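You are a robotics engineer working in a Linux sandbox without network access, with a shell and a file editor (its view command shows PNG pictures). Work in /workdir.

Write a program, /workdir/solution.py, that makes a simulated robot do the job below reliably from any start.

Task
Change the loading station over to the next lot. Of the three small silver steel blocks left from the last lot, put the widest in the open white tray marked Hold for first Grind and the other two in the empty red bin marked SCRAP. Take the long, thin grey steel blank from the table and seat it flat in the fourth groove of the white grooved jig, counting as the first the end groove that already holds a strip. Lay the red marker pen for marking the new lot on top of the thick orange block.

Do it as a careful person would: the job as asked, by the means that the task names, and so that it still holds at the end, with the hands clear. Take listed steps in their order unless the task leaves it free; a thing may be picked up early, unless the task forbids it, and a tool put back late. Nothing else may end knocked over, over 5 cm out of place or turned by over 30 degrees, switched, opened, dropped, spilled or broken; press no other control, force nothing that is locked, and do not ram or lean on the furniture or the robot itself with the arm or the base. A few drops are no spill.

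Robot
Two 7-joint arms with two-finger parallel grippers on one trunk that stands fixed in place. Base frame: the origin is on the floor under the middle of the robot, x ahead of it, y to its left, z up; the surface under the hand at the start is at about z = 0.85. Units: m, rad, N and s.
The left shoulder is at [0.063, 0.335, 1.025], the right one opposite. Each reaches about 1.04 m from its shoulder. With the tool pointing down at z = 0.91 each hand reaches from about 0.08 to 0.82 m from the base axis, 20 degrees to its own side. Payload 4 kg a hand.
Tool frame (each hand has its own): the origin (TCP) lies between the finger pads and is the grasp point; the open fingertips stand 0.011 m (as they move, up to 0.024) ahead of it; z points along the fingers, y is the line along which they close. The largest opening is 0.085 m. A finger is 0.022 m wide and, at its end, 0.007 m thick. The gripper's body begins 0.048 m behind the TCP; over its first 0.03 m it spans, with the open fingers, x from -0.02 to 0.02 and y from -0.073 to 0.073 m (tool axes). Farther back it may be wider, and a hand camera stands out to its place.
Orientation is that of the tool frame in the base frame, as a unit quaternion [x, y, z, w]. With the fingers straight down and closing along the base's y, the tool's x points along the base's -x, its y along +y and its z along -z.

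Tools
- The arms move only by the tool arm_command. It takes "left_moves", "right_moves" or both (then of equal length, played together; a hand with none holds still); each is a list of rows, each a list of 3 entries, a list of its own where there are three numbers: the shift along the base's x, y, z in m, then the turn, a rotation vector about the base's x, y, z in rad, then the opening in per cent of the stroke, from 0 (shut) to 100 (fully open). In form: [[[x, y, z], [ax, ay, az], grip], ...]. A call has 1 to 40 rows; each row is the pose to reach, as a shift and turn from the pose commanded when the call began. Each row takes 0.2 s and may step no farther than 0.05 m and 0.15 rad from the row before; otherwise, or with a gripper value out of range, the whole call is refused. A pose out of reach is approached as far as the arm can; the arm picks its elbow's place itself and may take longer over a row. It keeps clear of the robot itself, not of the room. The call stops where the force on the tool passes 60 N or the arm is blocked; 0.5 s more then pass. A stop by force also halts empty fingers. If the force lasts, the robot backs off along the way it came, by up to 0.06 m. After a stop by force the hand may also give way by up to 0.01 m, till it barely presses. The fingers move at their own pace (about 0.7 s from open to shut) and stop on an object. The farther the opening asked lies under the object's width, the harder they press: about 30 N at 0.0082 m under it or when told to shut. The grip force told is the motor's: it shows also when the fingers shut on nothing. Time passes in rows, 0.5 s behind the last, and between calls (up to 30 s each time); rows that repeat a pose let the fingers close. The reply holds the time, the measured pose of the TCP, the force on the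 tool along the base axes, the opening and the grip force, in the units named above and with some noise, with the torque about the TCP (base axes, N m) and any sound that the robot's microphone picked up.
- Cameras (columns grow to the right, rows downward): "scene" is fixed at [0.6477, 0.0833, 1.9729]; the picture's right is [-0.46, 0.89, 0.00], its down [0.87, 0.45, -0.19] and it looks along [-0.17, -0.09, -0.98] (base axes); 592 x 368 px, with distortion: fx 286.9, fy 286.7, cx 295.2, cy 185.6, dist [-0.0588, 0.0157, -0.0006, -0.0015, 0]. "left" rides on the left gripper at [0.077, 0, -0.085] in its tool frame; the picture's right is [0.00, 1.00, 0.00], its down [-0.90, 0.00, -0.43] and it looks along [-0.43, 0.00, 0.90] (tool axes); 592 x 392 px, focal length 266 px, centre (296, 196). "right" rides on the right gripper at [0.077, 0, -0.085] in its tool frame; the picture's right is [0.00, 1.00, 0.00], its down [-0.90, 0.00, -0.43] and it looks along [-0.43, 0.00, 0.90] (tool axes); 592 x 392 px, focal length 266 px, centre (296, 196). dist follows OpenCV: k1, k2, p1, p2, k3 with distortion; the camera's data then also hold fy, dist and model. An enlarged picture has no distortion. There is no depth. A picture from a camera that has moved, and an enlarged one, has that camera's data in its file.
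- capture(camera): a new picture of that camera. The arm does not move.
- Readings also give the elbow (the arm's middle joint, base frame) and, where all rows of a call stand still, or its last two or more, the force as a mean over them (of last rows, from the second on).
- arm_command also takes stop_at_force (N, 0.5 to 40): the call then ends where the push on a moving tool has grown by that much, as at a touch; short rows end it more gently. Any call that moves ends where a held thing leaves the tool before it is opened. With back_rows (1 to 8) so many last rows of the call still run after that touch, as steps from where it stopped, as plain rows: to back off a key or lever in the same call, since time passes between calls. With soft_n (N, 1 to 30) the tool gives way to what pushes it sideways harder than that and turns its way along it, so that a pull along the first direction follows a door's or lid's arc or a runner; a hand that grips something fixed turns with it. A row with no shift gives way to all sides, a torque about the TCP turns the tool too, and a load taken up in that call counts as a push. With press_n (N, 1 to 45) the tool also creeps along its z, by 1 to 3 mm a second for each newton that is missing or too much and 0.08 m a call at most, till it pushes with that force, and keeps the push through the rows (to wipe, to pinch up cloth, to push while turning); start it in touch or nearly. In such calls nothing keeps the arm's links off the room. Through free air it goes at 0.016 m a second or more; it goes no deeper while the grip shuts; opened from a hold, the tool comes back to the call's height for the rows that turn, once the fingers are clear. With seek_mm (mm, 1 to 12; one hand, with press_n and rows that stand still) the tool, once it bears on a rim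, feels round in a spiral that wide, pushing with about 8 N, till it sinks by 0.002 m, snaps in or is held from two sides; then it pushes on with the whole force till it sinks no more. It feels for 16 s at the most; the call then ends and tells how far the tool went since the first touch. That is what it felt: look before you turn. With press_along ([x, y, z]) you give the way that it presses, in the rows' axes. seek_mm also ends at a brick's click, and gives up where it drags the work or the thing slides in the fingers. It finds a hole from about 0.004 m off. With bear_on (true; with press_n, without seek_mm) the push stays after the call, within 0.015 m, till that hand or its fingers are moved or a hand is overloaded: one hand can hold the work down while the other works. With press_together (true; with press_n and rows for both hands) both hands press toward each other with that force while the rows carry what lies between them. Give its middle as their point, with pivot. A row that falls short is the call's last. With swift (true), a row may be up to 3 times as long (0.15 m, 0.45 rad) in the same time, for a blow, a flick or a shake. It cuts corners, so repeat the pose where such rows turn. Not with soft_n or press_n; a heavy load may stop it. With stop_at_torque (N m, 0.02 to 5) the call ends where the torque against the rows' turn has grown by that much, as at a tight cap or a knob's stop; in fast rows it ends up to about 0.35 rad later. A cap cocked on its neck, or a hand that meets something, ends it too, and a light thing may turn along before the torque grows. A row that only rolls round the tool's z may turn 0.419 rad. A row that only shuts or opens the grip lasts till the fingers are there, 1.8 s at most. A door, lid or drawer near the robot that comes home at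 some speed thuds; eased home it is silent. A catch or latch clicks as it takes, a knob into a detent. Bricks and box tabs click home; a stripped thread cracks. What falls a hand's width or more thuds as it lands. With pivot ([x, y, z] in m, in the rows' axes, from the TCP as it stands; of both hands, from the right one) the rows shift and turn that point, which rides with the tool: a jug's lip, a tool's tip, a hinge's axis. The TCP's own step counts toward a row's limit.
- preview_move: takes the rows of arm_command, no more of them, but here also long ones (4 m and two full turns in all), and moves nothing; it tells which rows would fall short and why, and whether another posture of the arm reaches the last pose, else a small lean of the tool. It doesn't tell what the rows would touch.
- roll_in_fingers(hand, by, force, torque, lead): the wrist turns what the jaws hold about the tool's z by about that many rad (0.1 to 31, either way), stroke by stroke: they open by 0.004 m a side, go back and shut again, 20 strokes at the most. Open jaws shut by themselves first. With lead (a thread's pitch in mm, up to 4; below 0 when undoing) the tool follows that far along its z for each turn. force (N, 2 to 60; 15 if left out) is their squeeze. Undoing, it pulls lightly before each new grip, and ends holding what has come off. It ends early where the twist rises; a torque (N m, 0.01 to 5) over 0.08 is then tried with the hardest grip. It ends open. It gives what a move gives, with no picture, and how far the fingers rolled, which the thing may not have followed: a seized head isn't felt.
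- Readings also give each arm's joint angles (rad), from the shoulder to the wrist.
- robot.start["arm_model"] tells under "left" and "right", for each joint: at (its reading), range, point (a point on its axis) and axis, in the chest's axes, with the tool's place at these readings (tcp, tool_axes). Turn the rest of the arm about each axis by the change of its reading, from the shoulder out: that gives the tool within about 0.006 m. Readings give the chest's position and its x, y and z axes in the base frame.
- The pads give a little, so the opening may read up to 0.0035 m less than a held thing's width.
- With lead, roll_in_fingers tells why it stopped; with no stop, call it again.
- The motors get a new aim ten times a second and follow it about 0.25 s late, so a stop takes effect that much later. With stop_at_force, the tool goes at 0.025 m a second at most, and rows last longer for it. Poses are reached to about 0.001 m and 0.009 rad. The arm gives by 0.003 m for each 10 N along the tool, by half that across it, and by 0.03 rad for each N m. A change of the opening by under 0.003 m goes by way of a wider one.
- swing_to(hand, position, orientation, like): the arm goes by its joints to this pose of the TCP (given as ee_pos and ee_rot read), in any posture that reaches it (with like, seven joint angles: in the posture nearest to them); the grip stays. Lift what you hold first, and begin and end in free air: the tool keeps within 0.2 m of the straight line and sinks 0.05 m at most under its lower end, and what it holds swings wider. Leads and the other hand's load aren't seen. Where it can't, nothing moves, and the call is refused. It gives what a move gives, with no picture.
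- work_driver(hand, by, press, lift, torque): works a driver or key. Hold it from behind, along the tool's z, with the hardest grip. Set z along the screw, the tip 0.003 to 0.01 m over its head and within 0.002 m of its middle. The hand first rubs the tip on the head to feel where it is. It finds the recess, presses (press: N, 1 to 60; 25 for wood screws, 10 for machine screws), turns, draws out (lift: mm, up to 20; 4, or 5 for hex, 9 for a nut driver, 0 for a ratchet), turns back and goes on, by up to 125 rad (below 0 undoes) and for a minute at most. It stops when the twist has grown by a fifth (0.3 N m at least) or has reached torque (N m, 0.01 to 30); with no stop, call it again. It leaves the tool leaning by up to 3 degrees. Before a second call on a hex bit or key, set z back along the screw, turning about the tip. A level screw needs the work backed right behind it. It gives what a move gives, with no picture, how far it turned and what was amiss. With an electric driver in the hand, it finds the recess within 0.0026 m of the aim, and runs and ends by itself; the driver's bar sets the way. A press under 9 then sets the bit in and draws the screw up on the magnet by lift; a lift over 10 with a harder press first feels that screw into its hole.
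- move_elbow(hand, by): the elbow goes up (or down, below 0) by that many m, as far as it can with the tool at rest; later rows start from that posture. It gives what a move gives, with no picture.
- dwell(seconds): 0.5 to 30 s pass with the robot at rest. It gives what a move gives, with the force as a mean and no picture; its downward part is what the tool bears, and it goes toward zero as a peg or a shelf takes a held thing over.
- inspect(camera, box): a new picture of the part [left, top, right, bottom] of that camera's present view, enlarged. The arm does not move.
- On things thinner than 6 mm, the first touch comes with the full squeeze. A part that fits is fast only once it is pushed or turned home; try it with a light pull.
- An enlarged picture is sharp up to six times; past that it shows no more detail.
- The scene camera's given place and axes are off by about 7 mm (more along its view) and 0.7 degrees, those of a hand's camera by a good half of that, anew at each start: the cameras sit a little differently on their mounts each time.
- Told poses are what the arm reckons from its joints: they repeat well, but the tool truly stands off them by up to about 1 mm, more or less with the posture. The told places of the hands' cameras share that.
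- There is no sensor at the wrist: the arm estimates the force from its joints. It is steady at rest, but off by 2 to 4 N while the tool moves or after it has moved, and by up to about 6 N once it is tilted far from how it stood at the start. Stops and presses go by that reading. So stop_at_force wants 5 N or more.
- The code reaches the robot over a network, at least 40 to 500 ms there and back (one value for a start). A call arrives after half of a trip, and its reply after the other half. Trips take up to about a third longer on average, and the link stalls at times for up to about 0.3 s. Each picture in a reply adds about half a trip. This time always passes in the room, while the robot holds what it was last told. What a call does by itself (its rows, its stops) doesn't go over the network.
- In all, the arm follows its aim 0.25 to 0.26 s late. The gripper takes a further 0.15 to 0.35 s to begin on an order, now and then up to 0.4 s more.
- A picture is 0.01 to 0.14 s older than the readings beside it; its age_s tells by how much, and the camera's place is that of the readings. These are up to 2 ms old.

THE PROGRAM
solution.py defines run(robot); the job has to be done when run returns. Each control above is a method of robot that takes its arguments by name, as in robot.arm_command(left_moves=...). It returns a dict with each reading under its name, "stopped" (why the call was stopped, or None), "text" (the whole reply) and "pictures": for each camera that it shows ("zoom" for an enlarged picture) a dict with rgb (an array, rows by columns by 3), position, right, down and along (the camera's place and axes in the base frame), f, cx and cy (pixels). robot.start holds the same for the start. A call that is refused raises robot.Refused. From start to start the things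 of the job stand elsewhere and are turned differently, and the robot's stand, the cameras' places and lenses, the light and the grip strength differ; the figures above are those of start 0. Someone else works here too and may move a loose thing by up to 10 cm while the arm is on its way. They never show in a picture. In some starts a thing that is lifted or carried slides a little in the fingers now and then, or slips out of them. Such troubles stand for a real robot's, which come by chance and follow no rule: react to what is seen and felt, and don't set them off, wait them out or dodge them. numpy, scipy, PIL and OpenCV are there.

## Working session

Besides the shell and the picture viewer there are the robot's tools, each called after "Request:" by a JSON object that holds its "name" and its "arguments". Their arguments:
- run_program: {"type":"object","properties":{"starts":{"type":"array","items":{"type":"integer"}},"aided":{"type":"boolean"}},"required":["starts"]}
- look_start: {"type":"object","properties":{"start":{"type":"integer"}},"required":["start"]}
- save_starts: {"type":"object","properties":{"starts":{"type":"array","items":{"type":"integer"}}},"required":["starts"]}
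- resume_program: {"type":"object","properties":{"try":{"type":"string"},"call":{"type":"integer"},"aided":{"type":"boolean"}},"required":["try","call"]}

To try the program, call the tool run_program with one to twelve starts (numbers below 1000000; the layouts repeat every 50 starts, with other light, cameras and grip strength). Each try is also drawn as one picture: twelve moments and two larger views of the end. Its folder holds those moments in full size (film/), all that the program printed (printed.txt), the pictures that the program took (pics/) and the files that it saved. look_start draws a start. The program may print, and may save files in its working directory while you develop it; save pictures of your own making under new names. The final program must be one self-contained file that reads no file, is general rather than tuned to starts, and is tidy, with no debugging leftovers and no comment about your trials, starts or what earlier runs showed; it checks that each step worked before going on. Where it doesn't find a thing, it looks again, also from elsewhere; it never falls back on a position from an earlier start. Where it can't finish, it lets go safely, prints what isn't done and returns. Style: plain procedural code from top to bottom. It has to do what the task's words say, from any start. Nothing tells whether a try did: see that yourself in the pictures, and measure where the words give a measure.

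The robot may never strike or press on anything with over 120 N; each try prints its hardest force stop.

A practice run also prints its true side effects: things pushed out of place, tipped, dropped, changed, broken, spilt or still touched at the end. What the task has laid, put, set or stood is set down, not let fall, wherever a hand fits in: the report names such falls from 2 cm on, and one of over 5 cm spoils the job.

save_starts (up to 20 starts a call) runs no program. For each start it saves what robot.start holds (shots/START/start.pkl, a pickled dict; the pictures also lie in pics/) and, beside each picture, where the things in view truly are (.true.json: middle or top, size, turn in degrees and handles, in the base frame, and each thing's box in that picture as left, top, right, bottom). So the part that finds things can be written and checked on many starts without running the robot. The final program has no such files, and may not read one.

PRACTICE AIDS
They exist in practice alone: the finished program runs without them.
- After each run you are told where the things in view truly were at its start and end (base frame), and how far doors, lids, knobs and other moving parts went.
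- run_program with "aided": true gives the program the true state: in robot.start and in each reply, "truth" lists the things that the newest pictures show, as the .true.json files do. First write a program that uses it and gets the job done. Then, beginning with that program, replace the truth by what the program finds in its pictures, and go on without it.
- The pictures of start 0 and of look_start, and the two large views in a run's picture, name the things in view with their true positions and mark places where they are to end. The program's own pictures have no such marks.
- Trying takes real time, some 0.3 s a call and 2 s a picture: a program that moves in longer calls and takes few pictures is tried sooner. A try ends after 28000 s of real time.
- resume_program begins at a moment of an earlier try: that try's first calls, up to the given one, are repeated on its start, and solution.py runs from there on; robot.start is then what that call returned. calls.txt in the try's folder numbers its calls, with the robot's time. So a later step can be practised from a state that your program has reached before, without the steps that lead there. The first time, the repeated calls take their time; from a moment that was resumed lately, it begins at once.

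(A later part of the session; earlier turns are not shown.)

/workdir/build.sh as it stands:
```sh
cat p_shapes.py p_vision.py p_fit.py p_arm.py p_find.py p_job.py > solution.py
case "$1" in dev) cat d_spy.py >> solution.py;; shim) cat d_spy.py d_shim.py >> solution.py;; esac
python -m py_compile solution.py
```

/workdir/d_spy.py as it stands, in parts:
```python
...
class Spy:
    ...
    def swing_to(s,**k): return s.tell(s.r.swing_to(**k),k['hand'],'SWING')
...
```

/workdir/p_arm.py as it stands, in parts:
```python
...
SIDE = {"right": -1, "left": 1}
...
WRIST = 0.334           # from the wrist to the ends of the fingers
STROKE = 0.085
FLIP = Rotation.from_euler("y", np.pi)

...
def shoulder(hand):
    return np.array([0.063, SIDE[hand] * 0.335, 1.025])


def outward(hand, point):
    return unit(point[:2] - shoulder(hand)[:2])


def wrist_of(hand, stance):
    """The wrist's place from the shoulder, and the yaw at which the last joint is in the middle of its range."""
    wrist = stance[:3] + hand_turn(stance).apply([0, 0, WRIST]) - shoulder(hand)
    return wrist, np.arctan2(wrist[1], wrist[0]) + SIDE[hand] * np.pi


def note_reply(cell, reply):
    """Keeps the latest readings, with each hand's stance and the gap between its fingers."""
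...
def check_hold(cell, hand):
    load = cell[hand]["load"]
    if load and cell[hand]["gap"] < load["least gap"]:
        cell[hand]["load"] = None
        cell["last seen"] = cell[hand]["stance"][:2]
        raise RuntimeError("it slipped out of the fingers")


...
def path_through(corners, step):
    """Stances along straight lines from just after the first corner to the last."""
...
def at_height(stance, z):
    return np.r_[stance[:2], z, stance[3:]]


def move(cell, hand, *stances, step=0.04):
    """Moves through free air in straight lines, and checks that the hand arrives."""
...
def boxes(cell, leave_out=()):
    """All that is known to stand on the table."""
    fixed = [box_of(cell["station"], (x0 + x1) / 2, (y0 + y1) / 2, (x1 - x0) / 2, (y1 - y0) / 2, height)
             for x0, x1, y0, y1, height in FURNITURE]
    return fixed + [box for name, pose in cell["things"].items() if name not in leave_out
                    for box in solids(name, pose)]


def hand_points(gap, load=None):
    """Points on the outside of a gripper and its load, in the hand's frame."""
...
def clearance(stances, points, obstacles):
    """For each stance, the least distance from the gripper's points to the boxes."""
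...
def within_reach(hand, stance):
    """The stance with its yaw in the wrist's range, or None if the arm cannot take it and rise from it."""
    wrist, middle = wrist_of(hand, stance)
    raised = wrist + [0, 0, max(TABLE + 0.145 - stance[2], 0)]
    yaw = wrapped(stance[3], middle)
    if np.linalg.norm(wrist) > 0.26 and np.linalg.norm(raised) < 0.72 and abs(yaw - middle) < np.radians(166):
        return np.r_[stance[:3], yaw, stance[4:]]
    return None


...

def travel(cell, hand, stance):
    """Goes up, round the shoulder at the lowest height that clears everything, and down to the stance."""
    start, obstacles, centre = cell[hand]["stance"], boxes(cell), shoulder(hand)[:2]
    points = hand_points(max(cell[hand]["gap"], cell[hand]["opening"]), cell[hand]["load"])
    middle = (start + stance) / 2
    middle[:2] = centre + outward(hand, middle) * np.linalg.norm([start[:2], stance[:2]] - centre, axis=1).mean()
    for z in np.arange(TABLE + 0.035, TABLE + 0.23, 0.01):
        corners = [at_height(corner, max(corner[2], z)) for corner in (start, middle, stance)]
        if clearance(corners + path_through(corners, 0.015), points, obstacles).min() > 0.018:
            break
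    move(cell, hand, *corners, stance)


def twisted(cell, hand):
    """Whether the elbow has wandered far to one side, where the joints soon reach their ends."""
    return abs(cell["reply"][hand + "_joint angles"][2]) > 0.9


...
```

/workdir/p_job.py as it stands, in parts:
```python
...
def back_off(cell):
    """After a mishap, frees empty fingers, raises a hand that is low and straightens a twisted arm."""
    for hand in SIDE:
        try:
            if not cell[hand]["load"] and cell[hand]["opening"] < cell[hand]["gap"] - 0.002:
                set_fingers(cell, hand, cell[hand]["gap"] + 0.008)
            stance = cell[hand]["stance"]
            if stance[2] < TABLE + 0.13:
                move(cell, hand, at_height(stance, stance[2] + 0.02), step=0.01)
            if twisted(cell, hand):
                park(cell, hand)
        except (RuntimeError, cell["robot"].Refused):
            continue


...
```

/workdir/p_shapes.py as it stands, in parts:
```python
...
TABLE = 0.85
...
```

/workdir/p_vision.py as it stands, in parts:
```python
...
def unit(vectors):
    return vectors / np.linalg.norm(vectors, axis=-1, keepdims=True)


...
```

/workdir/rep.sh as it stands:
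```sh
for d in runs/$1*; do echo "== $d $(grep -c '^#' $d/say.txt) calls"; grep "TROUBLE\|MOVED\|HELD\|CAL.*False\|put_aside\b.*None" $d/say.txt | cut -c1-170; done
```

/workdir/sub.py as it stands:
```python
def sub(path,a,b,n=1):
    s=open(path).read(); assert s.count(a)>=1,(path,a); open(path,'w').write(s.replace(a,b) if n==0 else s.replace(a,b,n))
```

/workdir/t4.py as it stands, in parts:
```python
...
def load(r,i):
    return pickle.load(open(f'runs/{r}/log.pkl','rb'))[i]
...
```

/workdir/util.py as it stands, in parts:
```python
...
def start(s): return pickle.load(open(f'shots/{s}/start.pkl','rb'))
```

Request:
{"name": "run_program", "arguments": {"starts": [3,4,7,8,9,10], "aided": true}}

```text
start 3: the program ran to its end; ended at 301 s after 131 calls; force stops 0; side effects: none; picture: runs/028_start3/film.png
truly, at the start (base frame, m): gauge block middle [0.255, -0.103, 0.854], turned -28.0 degrees; scrap bin middle [0.596, -0.134, 0.907], turned -18.0 degrees; gauge block middle [0.307, -0.279, 0.854], turned 8.0 degrees; gauge block middle [0.437, 0.211, 0.854], turned -152.0 degrees; parts tray middle [0.674, 0.332, 0.876], turned -90.0 degrees; steel blank middle [0.243, 0.082, 0.851], turned 92.0 degrees; fourth jig groove top [0.386, -0.086, 0.9], turned -90.0 degrees; marker pen middle [0.346, 0.219, 0.859], turned 69.0 degrees; stop block middle [0.409, 0.091, 0.875], turned -90.0 degrees; loading jig middle [0.386, -0.105, 0.878], turned -90.0 degrees; ground strip middle [0.386, 0.021, 0.902], turned 0.0 degrees; plastic guide middle [0.32, -0.393, 0.86], turned -91.0 degrees; plastic spacer middle [0.308, -0.411, 0.86], turned -91.0 degrees; line two start button middle [0.723, -0.132, 0.982], slid to -0.0 (shut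 0.0, open 0.004); plastic spacer middle [0.318, -0.419, 0.862], turned -94.0 degrees; plastic spacer middle [0.31, -0.419, 0.86], turned -91.0 degrees
truly, at the end (base frame, m): gauge block middle [0.594, -0.134, 0.858], turned -20.0 degrees; scrap bin middle [0.596, -0.134, 0.907], turned -18.0 degrees; gauge block middle [0.579, -0.193, 0.858], turned 73.0 degrees; gauge block middle [0.674, 0.332, 0.858], turned -90.0 degrees; parts tray middle [0.674, 0.332, 0.876], turned -90.0 degrees; steel blank middle [0.386, -0.086, 0.902], turned -180.0 degrees; fourth jig groove top [0.386, -0.086, 0.9], turned -90.0 degrees; marker pen middle [0.406, 0.098, 0.909], turned 0.0 degrees; stop block middle [0.409, 0.091, 0.875], turned -90.0 degrees; microfibre cloth middle [0.341, 0.669, 0.853], its own corners [[0.167, 0.83, 0.853], [0.182, 0.506, 0.854], [0.505, 0.515, 0.853], [0.49, 0.838, 0.855]], 100% lying open; acrylic frame middle [0.318, -0.562, 0.854], turned -92.0 degrees; plastic guide middle [0.32, -0.495, 0.86], turned -92.0 degrees; parts tray middle [0.547, -0.746, 0.876], turned -92.0 degrees; plastic spacer middle [0.316, -0.442, 0.86], turned -91.0 degrees; plastic spacer middle [0.306, -0.434, 0.862], turned -94.0 degrees; plastic spacer middle [0.307, -0.434, 0.86], turned -91.0 degrees
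truly, parts that move: line two start button slides from 0 (shut) to 4 (open) mm: -0 at the start, -0 to -0 on the way, -0 at the end

start 4: the program ran to its end; ended at 276 s after 128 calls; force stops 0; side effects: none; picture: runs/028_start4/film.png
truly, at the start (base frame, m): gauge block middle [0.347, -0.095, 0.854], turned 35.0 degrees; scrap bin middle [0.66, -0.211, 0.907], turned 0.0 degrees; gauge block middle [0.339, -0.254, 0.854], turned -80.0 degrees; gauge block middle [0.573, 0.224, 0.854], turned 94.0 degrees; parts tray middle [0.774, 0.282, 0.876], turned -90.0 degrees; steel blank middle [0.273, 0.054, 0.851], turned -94.0 degrees; fourth jig groove top [0.486, -0.136, 0.9], turned -90.0 degrees; marker pen middle [0.367, 0.249, 0.859], turned -80.0 degrees; stop block middle [0.549, 0.073, 0.875], turned -99.0 degrees; loading jig middle [0.486, -0.156, 0.878], turned -90.0 degrees; ground strip middle [0.486, -0.03, 0.902], turned 0.0 degrees
truly, at the end (base frame, m): gauge block middle [0.667, -0.249, 0.858], turned 0.0 degrees; scrap bin middle [0.66, -0.211, 0.907], turned 0.0 degrees; gauge block middle [0.653, -0.169, 0.858], turned 0.0 degrees; gauge block middle [0.745, 0.281, 0.858], turned 180.0 degrees; parts tray middle [0.774, 0.282, 0.876], turned -90.0 degrees; steel blank middle [0.487, -0.136, 0.902], turned -180.0 degrees; fourth jig groove top [0.486, -0.136, 0.9], turned -90.0 degrees; marker pen middle [0.549, 0.079, 0.909], turned -9.0 degrees; stop block middle [0.549, 0.073, 0.875], turned -99.0 degrees; acrylic frame middle [0.418, -0.612, 0.854], turned -92.0 degrees; microfibre cloth middle [0.441, 0.619, 0.853], its own corners [[0.267, 0.78, 0.853], [0.282, 0.456, 0.854], [0.605, 0.465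, 0.853], [0.59, 0.788, 0.855]], 100% lying open; plastic guide middle [0.42, -0.545, 0.86], turned -92.0 degrees; plastic spacer middle [0.416, -0.492, 0.86], turned -91.0 degrees; plastic spacer middle [0.406, -0.484, 0.862], turned -95.0 degrees; plastic spacer middle [0.407, -0.484, 0.86], turned -91.0 degrees; plastic spacer middle [0.415, -0.477, 0.86], turned -91.0 degrees
truly, parts that move: line two start button slides from 0 (shut) to 4 (open) mm: -0 at the start, -0 to -0 on the way, -0 at the end; line two direction switch turns from -45 (shut) to 45 (open) degrees: 0 at the start, 0 to 0 on the way, 0 at the end

start 7: the program ran to its end; ended at 304 s after 132 calls; force stops 0; side effects: none; picture: runs/028_start7/film.png
truly, at the start (base frame, m): gauge block middle [0.32, -0.175, 0.854], turned -173.0 degrees; scrap bin middle [0.66, -0.311, 0.907], turned 0.0 degrees; gauge block middle [0.3, -0.284, 0.854], turned 69.0 degrees; gauge block middle [0.529, 0.071, 0.854], turned 32.0 degrees; parts tray middle [0.774, 0.182, 0.876], turned -90.0 degrees; steel blank middle [0.351, 0.154, 0.851], turned -23.0 degrees; fourth jig groove top [0.486, -0.236, 0.9], turned -90.0 degrees; marker pen middle [0.34, 0.06, 0.859], turned 0.0 degrees; stop block middle [0.509, -0.059, 0.875], turned -90.0 degrees; ground strip middle [0.486, -0.13, 0.902], turned 0.0 degrees; loading jig middle [0.486, -0.256, 0.878], turned -90.0 degrees
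truly, at the end (base frame, m): scrap bin middle [0.66, -0.311, 0.907], turned 0.0 degrees; gauge block middle [0.66, -0.353, 0.858], turned 0.0 degrees; gauge block middle [0.772, 0.181, 0.858], turned 180.0 degrees; parts tray middle [0.774, 0.182, 0.876], turned -90.0 degrees; steel blank middle [0.486, -0.235, 0.902], turned 0.0 degrees; fourth jig groove top [0.486, -0.236, 0.9], turned -90.0 degrees; marker pen middle [0.51, -0.051, 0.909], turned 0.0 degrees; stop block middle [0.509, -0.059, 0.875], turned -90.0 degrees; plastic guide middle [0.42, -0.645, 0.86], turned -92.0 degrees; plastic spacer middle [0.406, -0.584, 0.862], turned -95.0 degrees; plastic spacer middle [0.416, -0.592, 0.86], turned -91.0 degrees; plastic spacer middle [0.407, -0.584, 0.86], turned -91.0 degrees; plastic spacer middle [0.415, -0.577, 0.86], turned -91.0 degrees; acrylic frame middle [0.418, -0.712, 0.854], turned -92.0 degrees; plastic spacer middle [0.418, -0.569, 0.862], turned -95.0 degrees; plastic spacer middle [0.41, -0.569, 0.86], turned -91.0 degrees
truly, parts that move: line two start button slides from 0 (shut) to 4 (open) mm: -0 at the start, -0 to -0 on the way, -0 at the end; line two direction switch turns from -45 (shut) to 45 (open) degrees: 0 at the start, 0 to 0 on the way, 0 at the end

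start 8: the program ran to its end; ended at 330 s after 150 calls; force stops 0; side effects: none; picture: runs/028_start8/film.png
truly, at the start (base frame, m): gauge block middle [0.32, -0.106, 0.854], turned -8.0 degrees; scrap bin middle [0.66, -0.261, 0.907], turned 0.0 degrees; gauge block middle [0.262, -0.207, 0.854], turned 76.0 degrees; gauge block middle [0.529, 0.148, 0.854], turned 111.0 degrees; parts tray middle [0.774, 0.232, 0.876], turned -90.0 degrees; steel blank middle [0.357, 0.163, 0.851], turned -96.0 degrees; fourth jig groove top [0.486, -0.186, 0.9], turned -90.0 degrees; marker pen middle [0.423, 0.185, 0.859], turned 78.0 degrees; stop block middle [0.509, -0.009, 0.875], turned -90.0 degrees; loading jig middle [0.486, -0.205, 0.878], turned -90.0 degrees; ground strip middle [0.486, -0.079, 0.902], turned 0.0 degrees; plastic guide middle [0.42, -0.493, 0.86], turned -91.0 degrees; plastic spacer middle [0.408, -0.511, 0.86], turned -91.0 degrees; plastic spacer middle [0.418, -0.519, 0.862], turned -94.0 degrees; plastic spacer middle [0.41, -0.519, 0.86], turned -91.0 degrees; plastic spacer middle [0.415, -0.527, 0.86], turned -91.0 degrees
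truly, at the end (base frame, m): gauge block middle [0.659, -0.302, 0.858], turned -180.0 degrees; scrap bin middle [0.66, -0.261, 0.907], turned 0.0 degrees; gauge block middle [0.66, -0.262, 0.858], turned 0.0 degrees; gauge block middle [0.753, 0.271, 0.858], turned 180.0 degrees; parts tray middle [0.774, 0.232, 0.876], turned -90.0 degrees; steel blank middle [0.487, -0.185, 0.902], turned 179.0 degrees; fourth jig groove top [0.486, -0.186, 0.9], turned -90.0 degrees; marker pen middle [0.506, 0.001, 0.909], turned 0.0 degrees; stop block middle [0.509, -0.009, 0.875], turned -90.0 degrees; acrylic frame middle [0.418, -0.662, 0.854], turned -92.0 degrees; plastic guide middle [0.42, -0.595, 0.86], turned -92.0 degrees; plastic spacer middle [0.416, -0.542, 0.86], turned -91.0 degrees; plastic spacer middle [0.406, -0.534, 0.862], turned -94.0 degrees; microfibre cloth middle [0.441, 0.569, 0.853], its own corners [[0.267, 0.73, 0.853], [0.282, 0.406, 0.854], [0.605, 0.415, 0.853], [0.59, 0.738, 0.855]], 100% lying open; plastic spacer middle [0.407, -0.534, 0.86], turned -91.0 degrees; plastic spacer middle [0.415, -0.527, 0.86], turned -91.0 degrees
truly, parts that move: line two start button slides from 0 (shut) to 4 (open) mm: -0 at the start, -0 to -0 on the way, -0 at the end; line two direction switch turns from -45 (shut) to 45 (open) degrees: 0 at the start, 0 to 0 on the way, 0 at the end

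start 9: the program ran to its end; ended at 322 s after 131 calls; force stops 0; side effects: none; picture: runs/028_start9/film.png
truly, at the start (base frame, m): gauge block middle [0.342, -0.202, 0.854], turned 9.0 degrees; scrap bin middle [0.683, -0.277, 0.907], turned 4.0 degrees; gauge block middle [0.303, -0.291, 0.854], turned 112.0 degrees; gauge block middle [0.572, 0.214, 0.854], turned -125.0 degrees; parts tray middle [0.774, 0.232, 0.876], turned -90.0 degrees; steel blank middle [0.32, 0.01, 0.851], turned 0.0 degrees; fourth jig groove top [0.486, -0.186, 0.9], turned -90.0 degrees; marker pen middle [0.341, 0.178, 0.859], turned -129.0 degrees; stop block middle [0.534, 0.081, 0.875], turned -55.0 degrees; ground strip middle [0.486, -0.08, 0.902], turned 0.0 degrees; loading jig middle [0.486, -0.206, 0.878], turned -90.0 degrees
truly, at the end (base frame, m): gauge block middle [0.677, -0.279, 0.858], turned -176.0 degrees; scrap bin middle [0.684, -0.277, 0.907], turned 4.0 degrees; gauge block middle [0.673, -0.239, 0.858], turned 4.0 degrees; gauge block middle [0.779, 0.232, 0.858], turned 1.0 degrees; parts tray middle [0.774, 0.232, 0.876], turned -90.0 degrees; steel blank middle [0.487, -0.187, 0.902], turned 1.0 degrees; fourth jig groove top [0.486, -0.186, 0.9], turned -90.0 degrees; marker pen middle [0.528, 0.091, 0.909], turned -145.0 degrees; stop block middle [0.534, 0.081, 0.875], turned -55.0 degrees; acrylic frame middle [0.418, -0.662, 0.854], turned -92.0 degrees; plastic guide middle [0.42, -0.595, 0.86], turned -92.0 degrees; plastic spacer middle [0.416, -0.542, 0.86], turned -91.0 degrees; microfibre cloth middle [0.441, 0.569, 0.853], its own corners [[0.267, 0.73, 0.853], [0.282, 0.406, 0.854], [0.605, 0.415,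 0.853], [0.59, 0.738, 0.855]], 100% lying open; plastic spacer middle [0.406, -0.534, 0.862], turned -95.0 degrees; plastic spacer middle [0.407, -0.534, 0.86], turned -91.0 degrees; plastic spacer middle [0.415, -0.527, 0.86], turned -91.0 degrees
truly, parts that move: line two start button slides from 0 (shut) to 4 (open) mm: -0 at the start, -0 to -0 on the way, -0 at the end; line two direction switch turns from -45 (shut) to 45 (open) degrees: 0 at the start, 0 to 0 on the way, 0 at the end; line one start button slides from 0 (shut) to 4 (open) mm: -0 at the start, -0 to -0 on the way, -0 at the end

start 10: the program ran to its end; ended at 323 s after 145 calls; force stops 0; side effects: none; picture: runs/028_start10/film.png
truly, at the start (base frame, m): gauge block middle [0.23, -0.153, 0.854], turned 68.0 degrees; scrap bin middle [0.672, -0.232, 0.909], turned 0.0 degrees; gauge block middle [0.273, -0.293, 0.854], turned -87.0 degrees; gauge block middle [0.512, 0.242, 0.854], turned -120.0 degrees; parts tray middle [0.724, 0.282, 0.876], turned -90.0 degrees; steel blank middle [0.387, 0.117, 0.851], turned 176.0 degrees; fourth jig groove top [0.436, -0.136, 0.9], turned -90.0 degrees; marker pen middle [0.416, 0.171, 0.859], turned 8.0 degrees; stop block middle [0.459, 0.041, 0.875], turned -90.0 degrees; loading jig middle [0.436, -0.156, 0.878], turned -90.0 degrees; ground strip middle [0.436, -0.03, 0.902], turned 0.0 degrees; plastic guide middle [0.37, -0.443, 0.86], turned -91.0 degrees; plastic spacer middle [0.357, -0.461, 0.86], turned -91.0 degrees; line two start button middle [0.773, -0.182, 0.982], slid to -0.0 (shut 0.0, open 0.004); plastic spacer middle [0.368, -0.469, 0.862], turned -95.0 degrees; plastic spacer middle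 [0.36, -0.469, 0.86], turned -91.0 degrees
truly, at the end (base frame, m): scrap bin middle [0.672, -0.232, 0.909], turned 0.0 degrees; gauge block middle [0.671, -0.253, 0.86], turned -180.0 degrees; gauge block middle [0.705, 0.283, 0.858], turned 0.0 degrees; parts tray middle [0.724, 0.282, 0.876], turned -90.0 degrees; steel blank middle [0.387, 0.117, 0.851], turned 176.0 degrees; fourth jig groove top [0.436, -0.136, 0.9], turned -90.0 degrees; marker pen middle [0.416, 0.171, 0.859], turned 8.0 degrees; stop block middle [0.459, 0.041, 0.875], turned -90.0 degrees; microfibre cloth middle [0.391, 0.619, 0.853], its own corners [[0.217, 0.78, 0.853], [0.232, 0.456, 0.854], [0.555, 0.465, 0.853], [0.54, 0.788, 0.855]], 100% lying open; acrylic frame middle [0.368, -0.612, 0.854], turned -92.0 degrees; plastic guide middle [0.37, -0.545, 0.86], turned -92.0 degrees; plastic spacer middle [0.366, -0.492, 0.86], turned -91.0 degrees; plastic spacer middle [0.356, -0.484, 0.862], turned -95.0 degrees; plastic spacer middle [0.357, -0.484, 0.86], turned -91.0 degrees; plastic spacer middle [0.365, -0.477, 0.86], turned -91.0 degrees; plastic spacer middle [0.368, -0.469, 0.862], turned -95.0 degrees
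truly, parts that move: line two start button slides from 0 (shut) to 4 (open) mm: -0 at the start, -0 to -0 on the way, -0 at the end; line two direction switch turns from -45 (shut) to 45 (open) degrees: 0 at the start, 0 to 0 on the way, 0 at the end
Not done: seat the blank in the fourth groove (the right hand did not get through: out of reach).
Not done: lay the marker on the orange block (the right hand did not get through: out of reach).
```

```bash
cd /workdir; ./rep.sh 028; grep -n "TROUBLE" runs/028_start10/say.txt | head -3; awk '/RESULT put_in/{c++} c>=3' runs/028_start10/say.txt | cut -c1-200 | head -40
```

```text
== runs/028_start10 145 calls
   TROUBLE RESULT still_there False
   TROUBLE RESULT still_there False
   TROUBLE RuntimeError('the right hand did not get through: out of reach')
   TROUBLE RuntimeError('the right hand did not get through: out of reach')
   TROUBLE RuntimeError('the right hand did not get through: out of reach')
   TROUBLE RuntimeError('the right hand did not get through: out of reach')
   TROUBLE RuntimeError('the right hand did not get through: out of reach')
   TROUBLE RuntimeError('the right hand did not get through: out of reach')
   TROUBLE RuntimeError('the right hand did not get through: out of reach')
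   TROUBLE RuntimeError('the right hand did not get through: out of reach')
   TROUBLE RuntimeError('the right hand did not get through: out of reach')
   TROUBLE RuntimeError('the right hand did not get through: out of reach')
   TROUBLE RuntimeError('the right hand did not get through: out of reach')
   TROUBLE RuntimeError('the right hand did not get through: out of reach')
   TROUBLE RuntimeError('the right hand did not get through: out of reach')
   TROUBLE RuntimeError('the right hand did not get through: out of reach')
   TROUBLE RuntimeError('the right hand did not get through: out of reach')
   TROUBLE RuntimeError('the right hand did not get through: out of reach')
   TROUBLE RuntimeError('the right hand did not get through: out of reach')
   TROUBLE RuntimeError('the right hand did not get through: out of reach')
   TROUBLE RuntimeError('the right hand did not get through: out of reach')
   TROUBLE RuntimeError('the right hand did not get through: out of reach')
   TROUBLE RuntimeError('the right hand did not get through: out of reach')
== runs/028_start3 130 calls
   TROUBLE RESULT still_there False
   HELD [ 1.02 -0.65  0.23] plan [3. 0. 0.] true [1.17 0.21 0.81]
== runs/028_start4 127 calls
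   HELD [ 4.96 -1.48 -0.8 ] plan [3. 0. 0.] true [ 3.57  1.05 -0.35]
== runs/028_start7 131 calls
   TROUBLE RuntimeError('the left hand did not get through: out of reach')
   TROUBLE RuntimeError('the left hand did not get through: out of reach')
   HELD [1.9  0.29 1.15] plan [3. 0. 0.] true [2.67 0.15 0.12]
== runs/028_start8 149 calls
   TROUBLE RuntimeError('the left hand did not get through: out of reach')
   TROUBLE RuntimeError('the left hand did not get through: out of reach')
   TROUBLE RuntimeError('the left hand did not get through: out of reach')
   TROUBLE RuntimeError('the left hand did not get through: out of reach')
   TROUBLE RuntimeError('the left hand did not get through: out of reach')
   TROUBLE RuntimeError('the left hand did not get through: out of reach')
   HELD [4.27 0.45 1.03] plan [3. 0. 0.] true [ 2.13 -0.39 -0.35]
   MOVED marker [0.423 0.185 1.361] [0.483 0.124 0.942]
   TROUBLE RuntimeError('it is not between the fingers')
== runs/028_start9 130 calls
   HELD [ 3.61 -0.68 -0.57] plan [3. 0. 0.] true [ 3.42 -0.25  0.  ]
56:   TROUBLE RESULT still_there False
87:   TROUBLE RESULT still_there False
120:   TROUBLE RuntimeError('the right hand did not get through: out of reach')
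   RESULT put_in True
#86 210.6 r move/travel/park 16r g21 [0.4432, -0.5883, 1.0889] F [0.5, 0.8, -0.6] gap 0.0181 0.0 j [-3.1, -0.8, -1.5, 1.3, -0.8, 1.9, 1.3] 
   TROUBLE RuntimeError('the right hand did not get through: out of reach')
#87 211.6 r move/travel/park 4r g21 [0.4393, -0.5912, 1.0881] F [0.3, 0.4, -0.2] gap 0.0181 0.1 j [-3.1, -0.8, -1.5, 1.3, -0.8, 1.8, 1.3] 
#88 215.2 r move/travel/go_over 13r g100 [0.406, -0.1362, 1.0399] F [0.4, 0.6, 1.0] gap 0.0853 0.0 j [-1.8, -0.9, -1.3, 1.6, -0.9, 1.8, 0.4] 
#89 PIC 28 right look_closely:['jig']
   seen ['jig'] on table 1.0s: 1.00 jig [0.436, -0.137, 0.0] err -0.3,-0.9mm 0.0deg | 0.93 jig [0.436, -0.243, 3.141] err -0.2,-107.4mm -0.0deg | 0.29 jig [0.441, -0.202, 6.183] err 5.0,-66.2mm -5.7de
#90 220.4 r move/travel/park 15r g100 [0.4013, -0.5999, 1.0804] F [0.8, 1.1, 0.5] gap 0.0853 0.1 j [-3.1, -0.7, -1.5, 1.4, -0.8, 1.8, 1.4] 
   TROUBLE RuntimeError('the right hand did not get through: out of reach')
#91 221.3 r move/travel/park 2r g100 [0.4009, -0.6007, 1.0803] F [0.4, 1.2, 0.5] gap 0.0853 0.1 j [-3.1, -0.7, -1.5, 1.4, -0.8, 1.8, 1.4] 
#92 224.9 r move/travel/go_over 13r g100 [0.4053, -0.1366, 1.0404] F [-0.2, -0.2, -0.7] gap 0.0853 0.1 j [-1.8, -0.9, -1.3, 1.6, -0.8, 1.8, 0.4] 
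#93 PIC 29 right look_closely:['jig']
   seen ['jig'] on table 1.0s: 1.00 jig [0.436, -0.137, -0.0] err -0.5,-0.7mm -0.0deg | 0.92 jig [0.436, -0.243, 3.141] err -0.5,-107.2mm -0.0deg | 0.28 jig [0.441, -0.202, 6.186] err 4.5,-66.3mm -5.5
#94 230.2 r move/travel/park 15r g100 [0.4008, -0.6015, 1.0804] F [0.2, 1.8, -0.6] gap 0.0853 0.0 j [-3.1, -0.7, -1.5, 1.4, -0.7, 1.8, 1.4] 
   TROUBLE RuntimeError('the right hand did not get through: out of reach')
#95 231.2 r move/travel/park 2r g100 [0.4019, -0.6015, 1.0802] F [0.5, 0.7, 1.4] gap 0.0853 0.0 j [-3.1, -0.7, -1.5, 1.4, -0.8, 1.8, 1.4] 
#96 234.8 r move/travel/go_over 13r g100 [0.4045, -0.1365, 1.0403] F [0.7, -0.7, -0.6] gap 0.0853 0.1 j [-1.8, -0.9, -1.3, 1.6, -0.9, 1.8, 0.4] 
#97 PIC 30 right look_closely:['jig']
   seen ['jig'] on table 1.0s: 1.00 jig [0.436, -0.137, -0.0] err -0.4,-0.8mm -0.0deg | 0.92 jig [0.436, -0.243, 3.141] err -0.4,-107.3mm -0.0deg | 0.32 jig [0.431, -0.202, 0.081] err -5.0,-66.1mm 4.6
#98 239.8 r move/travel/park 15r g100 [0.4012, -0.5999, 1.0794] F [-1.0, 0.6, 0.5] gap 0.0853 0.0 j [-3.1, -0.7, -1.5, 1.4, -0.8, 1.8, 1.4] 
   TROUBLE RuntimeError('the right hand did not get through: out of reach')
#99 240.8 r move/travel/park 2r g100 [0.4007, -0.6008, 1.0809] F [0.6, 1.0, 1.2] gap 0.0853 0.0 j [-3.1, -0.7, -1.5, 1.4, -0.7, 1.8, 1.4] 
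#100 245.0 r move/travel/go_over 13r g100 [0.4066, -0.1369, 1.0401] F [0.3, 1.2, 1.0] gap 0.0853 0.0 j [-1.8, -0.9, -1.3, 1.6, -0.9, 1.8, 0.5] 
#101 PIC 31 right look_closely:['jig']
   seen ['jig'] on table 0.9s: 1.00 jig [0.436, -0.137, -0.0] err -0.2,-0.8mm -0.0deg | 0.94 jig [0.436, -0.243, 3.141] err -0.3,-107.3mm -0.0deg | 0.29 jig [0.441, -0.202, 6.185] err 5.0,-66.3mm -5.6
#102 250.1 r move/travel/park 15r g100 [0.4002, -0.6011, 1.0792] F [1.1, 0.0, 0.6] gap 0.0853 0.1 j [-3.1, -0.7, -1.5, 1.4, -0.7, 1.8, 1.4] 
   TROUBLE RuntimeError('the right hand did not get through: out of reach')
#103 251.8 r move/travel/park 2r g100 [0.4002, -0.6012, 1.0792] F [0.0, 0.0, -0.5] gap 0.0853 0.1 j [-3.1, -0.7, -1.5, 1.4, -0.7, 1.8, 1.4] 
#104 255.3 r move/travel/go_over 13r g100 [0.405, -0.1366, 1.0405] F [-0.5, 0.4, 0.7] gap 0.0853 0.1 j [-1.8, -0.9, -1.3, 1.6, -0.8, 1.8, 0.4] 
#105 PIC 32 right look_closely:['jig']
   seen ['jig'] on table 0.9s: 1.00 jig [0.436, -0.137, 0.0] err -0.3,-0.5mm 0.0deg | 0.93 jig [0.436, -0.243, 3.141] err -0.3,-107.1mm -0.0deg | 0.29 jig [0.441, -0.202, 6.185] err 4.8,-66.0mm -5.6de
#106 260.4 r move/travel/park 15r g100 [0.401, -0.5999, 1.08] F [0.7, 0.9, 0.8] gap 0.0853 0.1 j [-3.1, -0.7, -1.6, 1.4, -0.7, 1.7, 1.4] 
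   TROUBLE RuntimeError('the right hand did not get through: out of reach')
#107 261.4 r move/travel/park 2r g100 [0.4006, -0.6004, 1.0799] F [0.0, 0.6, 0.4] gap 0.0853 0.0 j [-3.1, -0.7, -1.6, 1.4, -0.7, 1.7, 1.4] 
#108 265.1 r move/travel/go_over 13r g100 [0.4056, -0.1362, 1.0402] F [1.4, 0.4, 0.7] gap 0.0853 0.0 j [-1.8, -0.9, -1.3, 1.6, -0.8, 1.8, 0.4] 
#109 PIC 33 right look_closely:['jig']
   seen ['jig'] on table 0.9s: 1.00 jig [0.436, -0.137, -0.0] err -0.4,-0.7mm -0.0deg | 0.94 jig [0.436, -0.243, 3.141] err -0.4,-107.3mm -0.1deg | 0.30 jig [0.441, -0.202, 6.183] err 4.9,-66.3mm -5.7
#110 270.1 r move/travel/park 15r g100 [0.4007, -0.6002, 1.0796] F [0.2, -0.1, 0.9] gap 0.0853 0.0 j [-3.1, -0.7, -1.5, 1.4, -0.7, 1.7, 1.4] 
   TROUBLE RuntimeError('the right hand did not get through: out of reach')
#111 271.1 r move/travel/park 2r g100 [0.4005, -0.6015, 1.0795] F [0.6, -0.3, 0.4] gap 0.0853 0.2 j [-3.1, -0.8, -1.5, 1.4, -0.8, 1.8, 1.4] 
```

```bash
cd /workdir && f(){ grep "^#.* $2 .*gap\|TROUBLE Run" runs/028_start$1/say.txt | sed 's/ F \[.*\] gap.* j / j /' | grep -v "<genexpr>\|let_go\|pick_up/do_step/run\|move/set_down\|move/pick_up" | head -$3 | cut -c1-150; }; f 10 r 24; echo; f 7 l 22; echo; f 8 l 36; python - <<'EOF'
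import pickle,numpy as np
s=pickle.load(open('/workdir/shots/0/start.pkl','rb'))
import json; m=s['arm_model']; print({k:(v if k not in('left',) else '') for k,v in m.items()})
EOF
```

```text
#2 6.3 r move/travel/park 13r g100 [0.3811, -0.6494, 1.0843] j [-1.0, 0.4, -0.4, 1.3, 0.1, 1.5, 2.3] 
#8 27.4 r move/travel/go_over 14r g100 [0.4351, -0.1761, 1.05] j [-0.3, 0.4, -0.9, 1.5, 0.3, 1.4, 2.5] 
#10 35.5 r move/travel/go_over 26r g100 [0.4363, -0.1147, 1.0496] j [0.3, 0.3, -0.3, 1.5, 0.1, 1.4, -0.6] 
#12 39.0 r move/travel/go_over 6r g100 [0.5764, -0.2064, 1.049] j [0.1, 0.6, -0.2, 1.1, 0.1, 1.5, -0.3] 
#14 41.1 r move/travel/go_over 2r g100 [0.6381, -0.1928, 1.0491] j [0.2, 0.7, -0.2, 0.8, 0.1, 1.6, -0.3] 
#16 43.2 r move/travel/go_over 2r g100 [0.641, -0.2336, 1.0489] j [0.1, 0.7, -0.2, 0.8, 0.1, 1.6, -0.2] 
#18 48.4 r move/travel/park 15r g100 [0.3797, -0.6503, 1.0844] j [-0.8, 0.3, -0.1, 1.3, 0.0, 1.5, 0.8] 
#46 115.2 r move/travel/go_over 26r g100 [0.2755, -0.1764, 1.0539] j [-0.3, -0.1, -0.8, 1.9, -0.1, 1.3, 2.7] 
#48 121.1 r move/travel/go_over 16r g100 [0.229, -0.1534, 0.9828] j [-0.8, -0.4, -1.2, 2.1, -0.4, 1.2, 0.9] 
#50 124.2 r move/travel/pick_up 3r g25 [0.2295, -0.1534, 0.9042] j [-1.2, -0.4, -1.6, 2.3, -0.5, 0.9, 1.1] 
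#56 138.8 r move/travel/bring 19r g0 [0.6768, -0.1728, 1.0209] j [-2.8, -0.9, -2.7, 0.6, -0.4, 1.7, 3.1] 
#65 161.0 r move/travel/go_over 27r g100 [0.64, -0.2336, 1.0492] j [-2.7, -0.8, -2.1, 0.8, -0.7, 1.8, 0.2] 
#67 168.0 r move/travel/go_over 26r g100 [0.2761, -0.1768, 1.0539] j [-2.0, 0.1, -2.6, 1.9, 0.0, 1.3, 2.6] 
#69 174.0 r move/travel/go_over 14r g100 [0.2715, -0.2942, 0.9831] j [-2.3, 0.2, -2.5, 2.2, 0.1, 1.1, 1.4] 
#71 177.2 r move/travel/pick_up 4r g31 [0.2732, -0.2929, 0.9044] j [-2.3, -0.0, -2.3, 2.4, -0.0, 0.7, 1.6] 
#77 190.3 r move/travel/bring 16r g0 [0.6403, -0.2519, 1.02] j [-2.7, -0.8, -2.3, 0.9, -0.6, 1.6, 0.2] 
#86 210.6 r move/travel/park 16r g21 [0.4432, -0.5883, 1.0889] j [-3.1, -0.8, -1.5, 1.3, -0.8, 1.9, 1.3] 
   TROUBLE RuntimeError('the right hand did not get through: out of reach')
#87 211.6 r move/travel/park 4r g21 [0.4393, -0.5912, 1.0881] j [-3.1, -0.8, -1.5, 1.3, -0.8, 1.8, 1.3] 
#88 215.2 r move/travel/go_over 13r g100 [0.406, -0.1362, 1.0399] j [-1.8, -0.9, -1.3, 1.6, -0.9, 1.8, 0.4] 
#90 220.4 r move/travel/park 15r g100 [0.4013, -0.5999, 1.0804] j [-3.1, -0.7, -1.5, 1.4, -0.8, 1.8, 1.4] 
   TROUBLE RuntimeError('the right hand did not get through: out of reach')
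#91 221.3 r move/travel/park 2r g100 [0.4009, -0.6007, 1.0803] j [-3.1, -0.7, -1.5, 1.4, -0.8, 1.8, 1.4] 
#92 224.9 r move/travel/go_over 13r g100 [0.4053, -0.1366, 1.0404] j [-1.8, -0.9, -1.3, 1.6, -0.8, 1.8, 0.4] 

#3 9.2 l move/travel/go_over 10r g100 [0.4614, -0.2432, 1.0434] j [0.9, 0.8, -0.1, 0.8, 0.1, 1.3, 2.2] 
#5 16.4 l move/travel/go_over 26r g100 [0.4717, -0.2005, 1.0482] j [1.0, 0.9, 0.5, 0.6, -0.4, 1.6, -0.8] 
#7 23.4 l move/travel/park 24r g100 [0.3802, 0.6494, 1.084] j [-0.3, 0.4, 0.7, 1.3, -0.2, 1.5, 1.0] 
#18 51.1 l move/travel/go_over 18r g100 [0.7168, 0.1874, 1.0353] j [0.4, 0.9, 0.6, 0.6, -0.4, 1.6, -0.1] 
#20 57.7 l move/travel/go_over 26r g100 [0.5472, 0.1242, 1.0536] j [0.4, 0.5, -0.0, 1.1, 0.0, 1.5, 2.7] 
#22 62.0 l move/travel/go_over 6r g100 [0.5289, 0.0693, 0.9836] j [0.5, 0.6, 0.1, 1.3, -0.0, 1.3, 2.1] 
#24 64.8 l move/travel/pick_up 3r g42 [0.5284, 0.0689, 0.9036] j [0.6, 0.7, 0.1, 1.4, -0.1, 1.1, 2.1] 
#30 79.5 l move/travel/bring 25r g0 [0.7727, 0.1806, 0.9583] j [0.4, 1.0, 0.6, 0.7, -0.5, 1.3, -0.0] 
#39 93.7 l move/travel/park 21r g33 [0.7675, 0.1811, 1.071] j [0.2, 1.1, 0.6, 0.0, -0.6, 1.8, -0.2] 
   TROUBLE RuntimeError('the left hand did not get through: out of reach')
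#40 95.5 l move/travel/park 18r g33 [0.7659, 0.1812, 1.0781] j [0.2, 1.0, 0.6, 0.0, -0.6, 1.8, -0.2] 
   TROUBLE RuntimeError('the left hand did not get through: out of reach')
#41 100.9 l move/travel/park 18r g33 [0.379, 0.6505, 1.0845] j [-0.1, 0.5, 1.2, 1.4, -0.5, 1.6, 1.2] 
#42 105.0 l SWING [0.3789, 0.6506, 1.0845] j [-0.8, 0.3, -0.0, 1.3, 0.0, 1.5, 0.8] 
#84 208.7 l move/travel/go_over 26r g100 [0.3462, 0.0435, 1.0539] j [0.1, 0.4, -0.9, 1.5, 0.3, 1.4, 2.1] 
#86 218.3 l move/travel/park 17r g100 [0.3804, 0.6509, 1.084] j [-1.0, 0.4, -0.3, 1.3, 0.1, 1.5, 2.3] 
#109 261.8 l move/travel/go_over 16r g100 [0.3867, 0.0931, 1.0536] j [-0.0, 0.4, -0.9, 1.5, 0.3, 1.4, 2.2] 
#111 267.0 l move/travel/park 16r g100 [0.3797, 0.651, 1.0844] j [-1.0, 0.4, -0.3, 1.3, 0.1, 1.5, 2.3] 

#3 8.8 l move/travel/go_over 11r g100 [0.4699, -0.2071, 1.0488] j [0.8, 0.9, -0.5, 0.5, 0.4, 1.6, 2.1] 
#5 15.9 l move/travel/go_over 26r g100 [0.4695, -0.1465, 1.0483] j [0.9, 0.7, -0.0, 0.9, 0.0, 1.4, -0.9] 
#7 22.5 l move/travel/park 23r g100 [0.3803, 0.651, 1.083] j [-0.6, 0.3, 0.2, 1.3, -0.1, 1.5, 0.9] 
#18 51.2 l move/travel/go_over 15r g100 [0.7147, 0.2377, 1.0346] j [0.2, 0.8, 0.1, 0.7, -0.1, 1.5, -0.1] 
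#20 57.7 l move/travel/go_over 26r g100 [0.5433, 0.1733, 1.0545] j [0.0, 0.5, -0.6, 1.2, 0.3, 1.5, 2.6] 
#22 63.8 l move/travel/go_over 16r g100 [0.5317, 0.148, 0.9819] j [0.3, 0.5, -0.1, 1.4, 0.1, 1.2, 0.8] 
#24 66.0 l move/travel/pick_up 3r g42 [0.5292, 0.1489, 0.9042] j [0.3, 0.6, -0.1, 1.5, 0.1, 1.0, 0.8] 
#30 77.7 l move/travel/bring 12r g0 [0.7505, 0.272, 0.9572] j [0.1, 0.9, 0.1, 0.6, -0.1, 1.4, -0.0] 
#39 92.0 l move/travel/park 20r g33 [0.7487, 0.272, 1.0566] j [0.1, 1.1, 0.2, 0.0, -0.2, 1.9, -0.1] 
   TROUBLE RuntimeError('the left hand did not get through: out of reach')
#40 93.8 l move/travel/park 17r g33 [0.7475, 0.2721, 1.0613] j [0.1, 1.1, 0.2, 0.0, -0.2, 1.9, -0.1] 
   TROUBLE RuntimeError('the left hand did not get through: out of reach')
#41 95.6 l move/travel/park 17r g33 [0.7467, 0.2724, 1.0662] j [0.1, 1.1, 0.2, 0.0, -0.3, 1.9, -0.1] 
   TROUBLE RuntimeError('the left hand did not get through: out of reach')
#42 97.0 l move/travel/park 17r g33 [0.7452, 0.2723, 1.0696] j [0.1, 1.1, 0.2, 0.0, -0.3, 1.9, -0.1] 
   TROUBLE RuntimeError('the left hand did not get through: out of reach')
#43 98.4 l move/travel/park 17r g33 [0.7444, 0.2727, 1.0737] j [0.1, 1.0, 0.2, 0.1, -0.3, 1.9, -0.1] 
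   TROUBLE RuntimeError('the left hand did not get through: out of reach')
#44 99.9 l move/travel/park 17r g33 [0.743, 0.2725, 1.078] j [0.1, 1.0, 0.2, 0.0, -0.3, 1.9, -0.1] 
   TROUBLE RuntimeError('the left hand did not get through: out of reach')
#45 104.8 l move/travel/park 15r g33 [0.3812, 0.6499, 1.084] j [-0.6, 0.3, 0.3, 1.3, -0.1, 1.5, 0.9] 
#89 207.1 l move/travel/go_over 26r g100 [0.344, 0.094, 1.0539] j [0.2, 0.2, -0.6, 1.6, 0.1, 1.3, 2.3] 
#91 216.1 l move/travel/park 15r g100 [0.3789, 0.6511, 1.0848] j [-0.7, 0.3, 0.1, 1.3, -0.0, 1.5, 2.5] 
#114 260.9 l move/travel/go_over 15r g100 [0.3838, 0.1426, 1.0546] j [0.1, 0.2, -0.5, 1.6, 0.1, 1.3, 2.5] 
#116 265.1 l move/travel/go_over 12r g100 [0.4229, 0.1866, 0.9911] j [0.1, 0.3, -0.3, 1.7, 0.1, 1.1, 1.3] 
#118 267.7 l move/travel/pick_up 4r g40 [0.4234, 0.1849, 0.9046] j [0.2, 0.4, -0.3, 1.9, 0.1, 0.9, 1.3] 
   TROUBLE RuntimeError('it is not between the fingers')
#123 274.4 l move/back_off/back_off 2r g40 [0.4225, 0.1849, 0.8958] j [0.2, 0.4, -0.3, 1.9, 0.2, 0.8, 1.3] 
#124 278.9 l move/travel/park 15r g40 [0.3809, 0.6488, 1.0839] j [-0.8, 0.3, 0.0, 1.3, -0.0, 1.5, 2.4] 
#128 292.7 l move/travel/go_over 13r g100 [0.4229, 0.1853, 1.0546] j [-0.1, 0.2, -0.6, 1.6, 0.1, 1.3, 2.6] 
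#130 296.8 l move/travel/go_over 8r g100 [0.4841, 0.1231, 0.9917] j [0.2, 0.5, -0.4, 1.5, 0.2, 1.2, 1.6] 
#132 299.5 l move/travel/pick_up 4r g40 [0.4862, 0.1238, 0.9042] j [0.2, 0.6, -0.3, 1.6, 0.2, 1.0, 1.6] 
#139 310.9 l move/travel/bring 10r g0 [0.4928, -0.0008, 0.9552] j [0.4, 0.7, -0.6, 1.3, 0.4, 1.3, 2.2] 
#148 324.2 l move/travel/go_over 2r g100 [0.5093, -0.009, 1.0422] j [0.4, 0.7, -0.6, 1.0, 0.4, 1.6, 2.3] 
#150 329.7 l move/travel/park 19r g100 [0.3792, 0.65, 1.0833] j [-0.9, 0.3, -0.1, 1.3, 0.0, 1.5, 2.4] 
{'left': '', 'right': {'at': [0.53477, 0.01326, 0.02391, 1.34181, -0.00087, 1.78704, 2.63143], 'range': [[-3.05433, 3.05433], [-2.19911, 2.19911], [-3.05433, 3.05433], [0.03491, 2.53073], [-3.05433, 3.05433], [-2.04204, 2.04204], [-3.05433, 3.05433]], 'point': [[0.06, -0.33, -0.1284], [0.0627, -0.3346, 0.0], [0.0684, -0.3387, 0.2104], [0.0676, -0.3317, 0.4207], [0.2421, -0.2266, 0.4654], [0.3323, -0.1758, 0.4881], [0.3321, -0.1756, 0.3206]], 'axis': [[0.0, 0.0, 1.0], [-0.5096, 0.8604, 0.0], [-0.0114, -0.0067, -0.9999], [-0.489, 0.8723, -0.0003], [-0.852, -0.4777, -0.2142], [-0.4891, 0.8722, 0.0005], [0.0005, -0.0003, 1.0]], 'slides': [False, False, False, False, False, False, False], 'tcp': [0.3321, -0.1756, 0.1786], 'tool_axes': [[-1.0, -0.0009, 0.0005], [-0.0009, 1.0, 0.0003], [-0.0005, 0.0003, -1.0]]}}
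```

```bash
cd /workdir && python - <<'EOF'
from sub import sub
s=open('p_arm.py').read()
a=s.index('def travel(')
s=s[:a]+'''def raised(hand, stance, z):
    """The stance taken up to the height, and drawn in toward the shoulder as far as the arm then needs."""
    stance = at_height(stance, max(stance[2], z))
    wrist, _ = wrist_of(hand, stance)
    excess = np.linalg.norm(wrist[:2]) - np.sqrt(REACH ** 2 - wrist[2] ** 2)
    return stance - np.r_[max(excess, 0) * unit(wrist[:2]), 0, 0, 0, 0]


def travel(cell, hand, stance):
    """Goes up, round the shoulder at the lowest height that clears everything, and down to the stance."""
    start, obstacles, centre = cell[hand]["stance"], boxes(cell), shoulder(hand)[:2]
    points = hand_points(max(cell[hand]["gap"], cell[hand]["opening"]), cell[hand]["load"])
    radius, middle, routes = np.linalg.norm([start[:2], stance[:2]] - centre, axis=1).mean(), (start + stance) / 2, []
    for z in np.arange(TABLE + 0.035, TABLE + 0.25, 0.01):
        for distance in (radius, min(radius, 0.45)) if z > OVER_THINGS else (radius,):
            middle[:2] = centre + distance * outward(hand, middle)
            corners = [raised(hand, corner, height) for corner, height in (
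                (start, min(z, OVER_THINGS)), (start, z), (middle, z), (stance, z), (stance, min(z, OVER_THINGS)))]
            room = clearance(corners + path_through(corners, 0.015), points, obstacles).min()
            routes.append((round(min(room, 0.018), 3), corners))
        if max(room for room, _ in routes) >= 0.018:
            break
    move(cell, hand, *max(routes, key=lambda route: route[0])[1], stance)


def straighten(cell, hand, most):
    """Where the elbow has wandered farther round than the most, swings the arm back upright, high in free air."""
    if abs(cell["reply"][hand + "_joint angles"][2]) > most:
        away = outward(hand, cell[hand]["stance"])
        bearing = np.arctan2(away[1], away[0])
        travel(cell, hand, np.r_[shoulder(hand)[:2] + 0.38 * away, TABLE + 0.25, bearing + SIDE[hand] * np.pi, 0, 0])
        reply, upright = cell["reply"], [float(-SIDE[hand] * bearing), 0.2, 0, 1.4, 0, 1.55, 0]
        note_reply(cell, cell["robot"].swing_to(hand=hand, position=reply[hand + "_ee_pos"],
                                                orientation=reply[hand + "_ee_rot"], like=upright))
        check_hold(cell, hand)


def park(cell, hand):
    """Takes the hand out to its own side."""
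    side = SIDE[hand]
    straighten(cell, hand, 1.2)
    stance = np.array([0.38, side * 0.65, 1.06, side * np.clip(side * cell[hand]["stance"][3], 1.5, 5), 0, 0])
    if abs(cell[hand]["stance"] - stance)[:3].max() > 0.02:
        travel(cell, hand, stance)


def use(cell, hand):
    """Makes way for this hand, and gets it ready."""
    park(cell, "left" if hand == "right" else "right")
    if not cell[hand]["load"]:
        straighten(cell, hand, 2.0)
'''
open('p_arm.py','w').write(s)
sub('p_arm.py','''    raised = wrist + [0, 0, max(TABLE + 0.145 - stance[2], 0)]
''','''    lifted = wrist + [0, 0, max(OVER_THINGS - stance[2], 0)]
''')
sub('p_arm.py','np.linalg.norm(raised) < 0.72','np.linalg.norm(lifted) < REACH - 0.003')
sub('p_arm.py','STROKE = 0.085\n','REACH = 0.723           # from the shoulder to the wrist\nSTROKE = 0.085\nOVER_THINGS = TABLE + 0.145\n')
sub('p_job.py','''            if twisted(cell, hand):
                park(cell, hand)
''','''            straighten(cell, hand, 0.9)
''')
EOF
./build.sh dev; for s in 10 3; do grep -B3 -A3 "still_there False" runs/028_start$s/say.txt | cut -c1-230; done
```

```text
#41 101.6 l move/set_down/put_in 2r g33 [0.7035, 0.2829, 0.9514] F [-0.5, 2.0, 0.1] gap 0.0281 0.0 j [0.3, 0.9, 0.6, 0.8, -0.5, 1.5, 0.1] 
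#42 PIC 17 left put_in:tray
   seen ['tray'] on table 0.3s: 0.71 tray [0.715, 0.283, 1.567] err -0.7,-8.9mm -0.2deg | 0.45 tray [0.672, 0.239, -0.003] err 42.6,-52.0mm 89.8deg | 0.29 tray [0.715, 0.348, 1.569] err -65.6,-8.7mm -0.1deg
   TROUBLE RESULT still_there False
#43 104.0 l move/travel/go_over 4r g100 [0.6936, 0.2828, 1.0353] F [0.9, 0.9, -0.3] gap 0.0853 0.0 j [0.2, 0.9, 0.6, 0.5, -0.5, 1.8, 0.1] 
#44 PIC 18 left look_closely:['tray']
   seen ['tray'] on table 0.3s: 0.91 tray [0.724, 0.283, 1.568] err -0.8,0.2mm -0.2deg | 0.47 tray [0.725, 0.17, 1.577] err 111.9,0.6mm 0.3deg | 0.41 tray [0.724, 0.34, 1.567] err -58.4,0.5mm -0.2deg
--
#63 153.4 r move/set_down/put_in 3r g15 [0.661, -0.1723, 1.0135] F [-0.2, -0.7, -1.1] gap 0.0127 0.0 j [-2.8, -0.8, -2.7, 0.7, -0.3, 1.6, 3.1] 
#64 PIC 22 right put_in:bin
   seen ['bin'] on table 0.7s: 0.60 bin [0.702, -0.233, 7.791] err -0.8,-29.8mm -3.6deg | 0.58 bin [0.672, -0.193, 4.735] err 39.3,0.5mm 1.3deg | 0.47 bin [0.782, -0.281, 6.289] err -49.0,-110.2mm -89.7deg
   TROUBLE RESULT still_there False
#65 161.0 r move/travel/go_over 27r g100 [0.64, -0.2336, 1.0492] F [1.1, 0.2, -0.2] gap 0.0848 0.2 j [-2.7, -0.8, -2.1, 0.8, -0.7, 1.8, 0.2] 
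#66 PIC 23 right look_closely:['bin']
   seen ['bin'] on table 0.6s: 0.86 bin [0.67, -0.233, 1.574] err -0.8,2.3mm 0.2deg | 0.62 bin [0.67, -0.309, 1.568] err -77.1,1.6mm -0.2deg | 0.45 bin [0.573, -0.354, 3.115] err -121.9,99.1mm 88.5deg
#40 98.3 l move/set_down/put_in 2r g33 [0.6739, 0.3327, 0.9519] F [1.0, 0.9, -1.8] gap 0.0281 0.0 j [-0.2, 0.9, -0.5, 0.9, 0.3, 1.4, 1.4] 
#41 PIC 16 left put_in:tray
   seen ['tray'] on table 0.3s: 0.54 tray [0.674, 0.362, 1.567] err -29.5,0.5mm -0.2deg | 0.46 tray [0.632, 0.316, -0.003] err 15.6,-42.4mm 89.8deg | 0.43 tray [0.717, 0.316, 0.001] err 15.5,42.9mm -89.9deg
   TROUBLE RESULT still_there False
#42 102.8 l move/travel/go_over 14r g100 [0.6441, 0.3328, 1.0353] F [-1.5, 0.4, -0.6] gap 0.0853 0.0 j [-0.1, 0.7, -0.1, 0.9, 0.1, 1.6, -0.0] 
#43 PIC 17 left look_closely:['tray']
   seen ['tray'] on table 0.4s: 0.88 tray [0.675, 0.332, 1.565] err -0.5,0.7mm -0.3deg | 0.46 tray [0.614, 0.333, 1.561] err -0.8,-60.0mm -0.5deg | 0.42 tray [0.675, 0.388, 1.564] err -55.8,0.9mm -0.4deg
```

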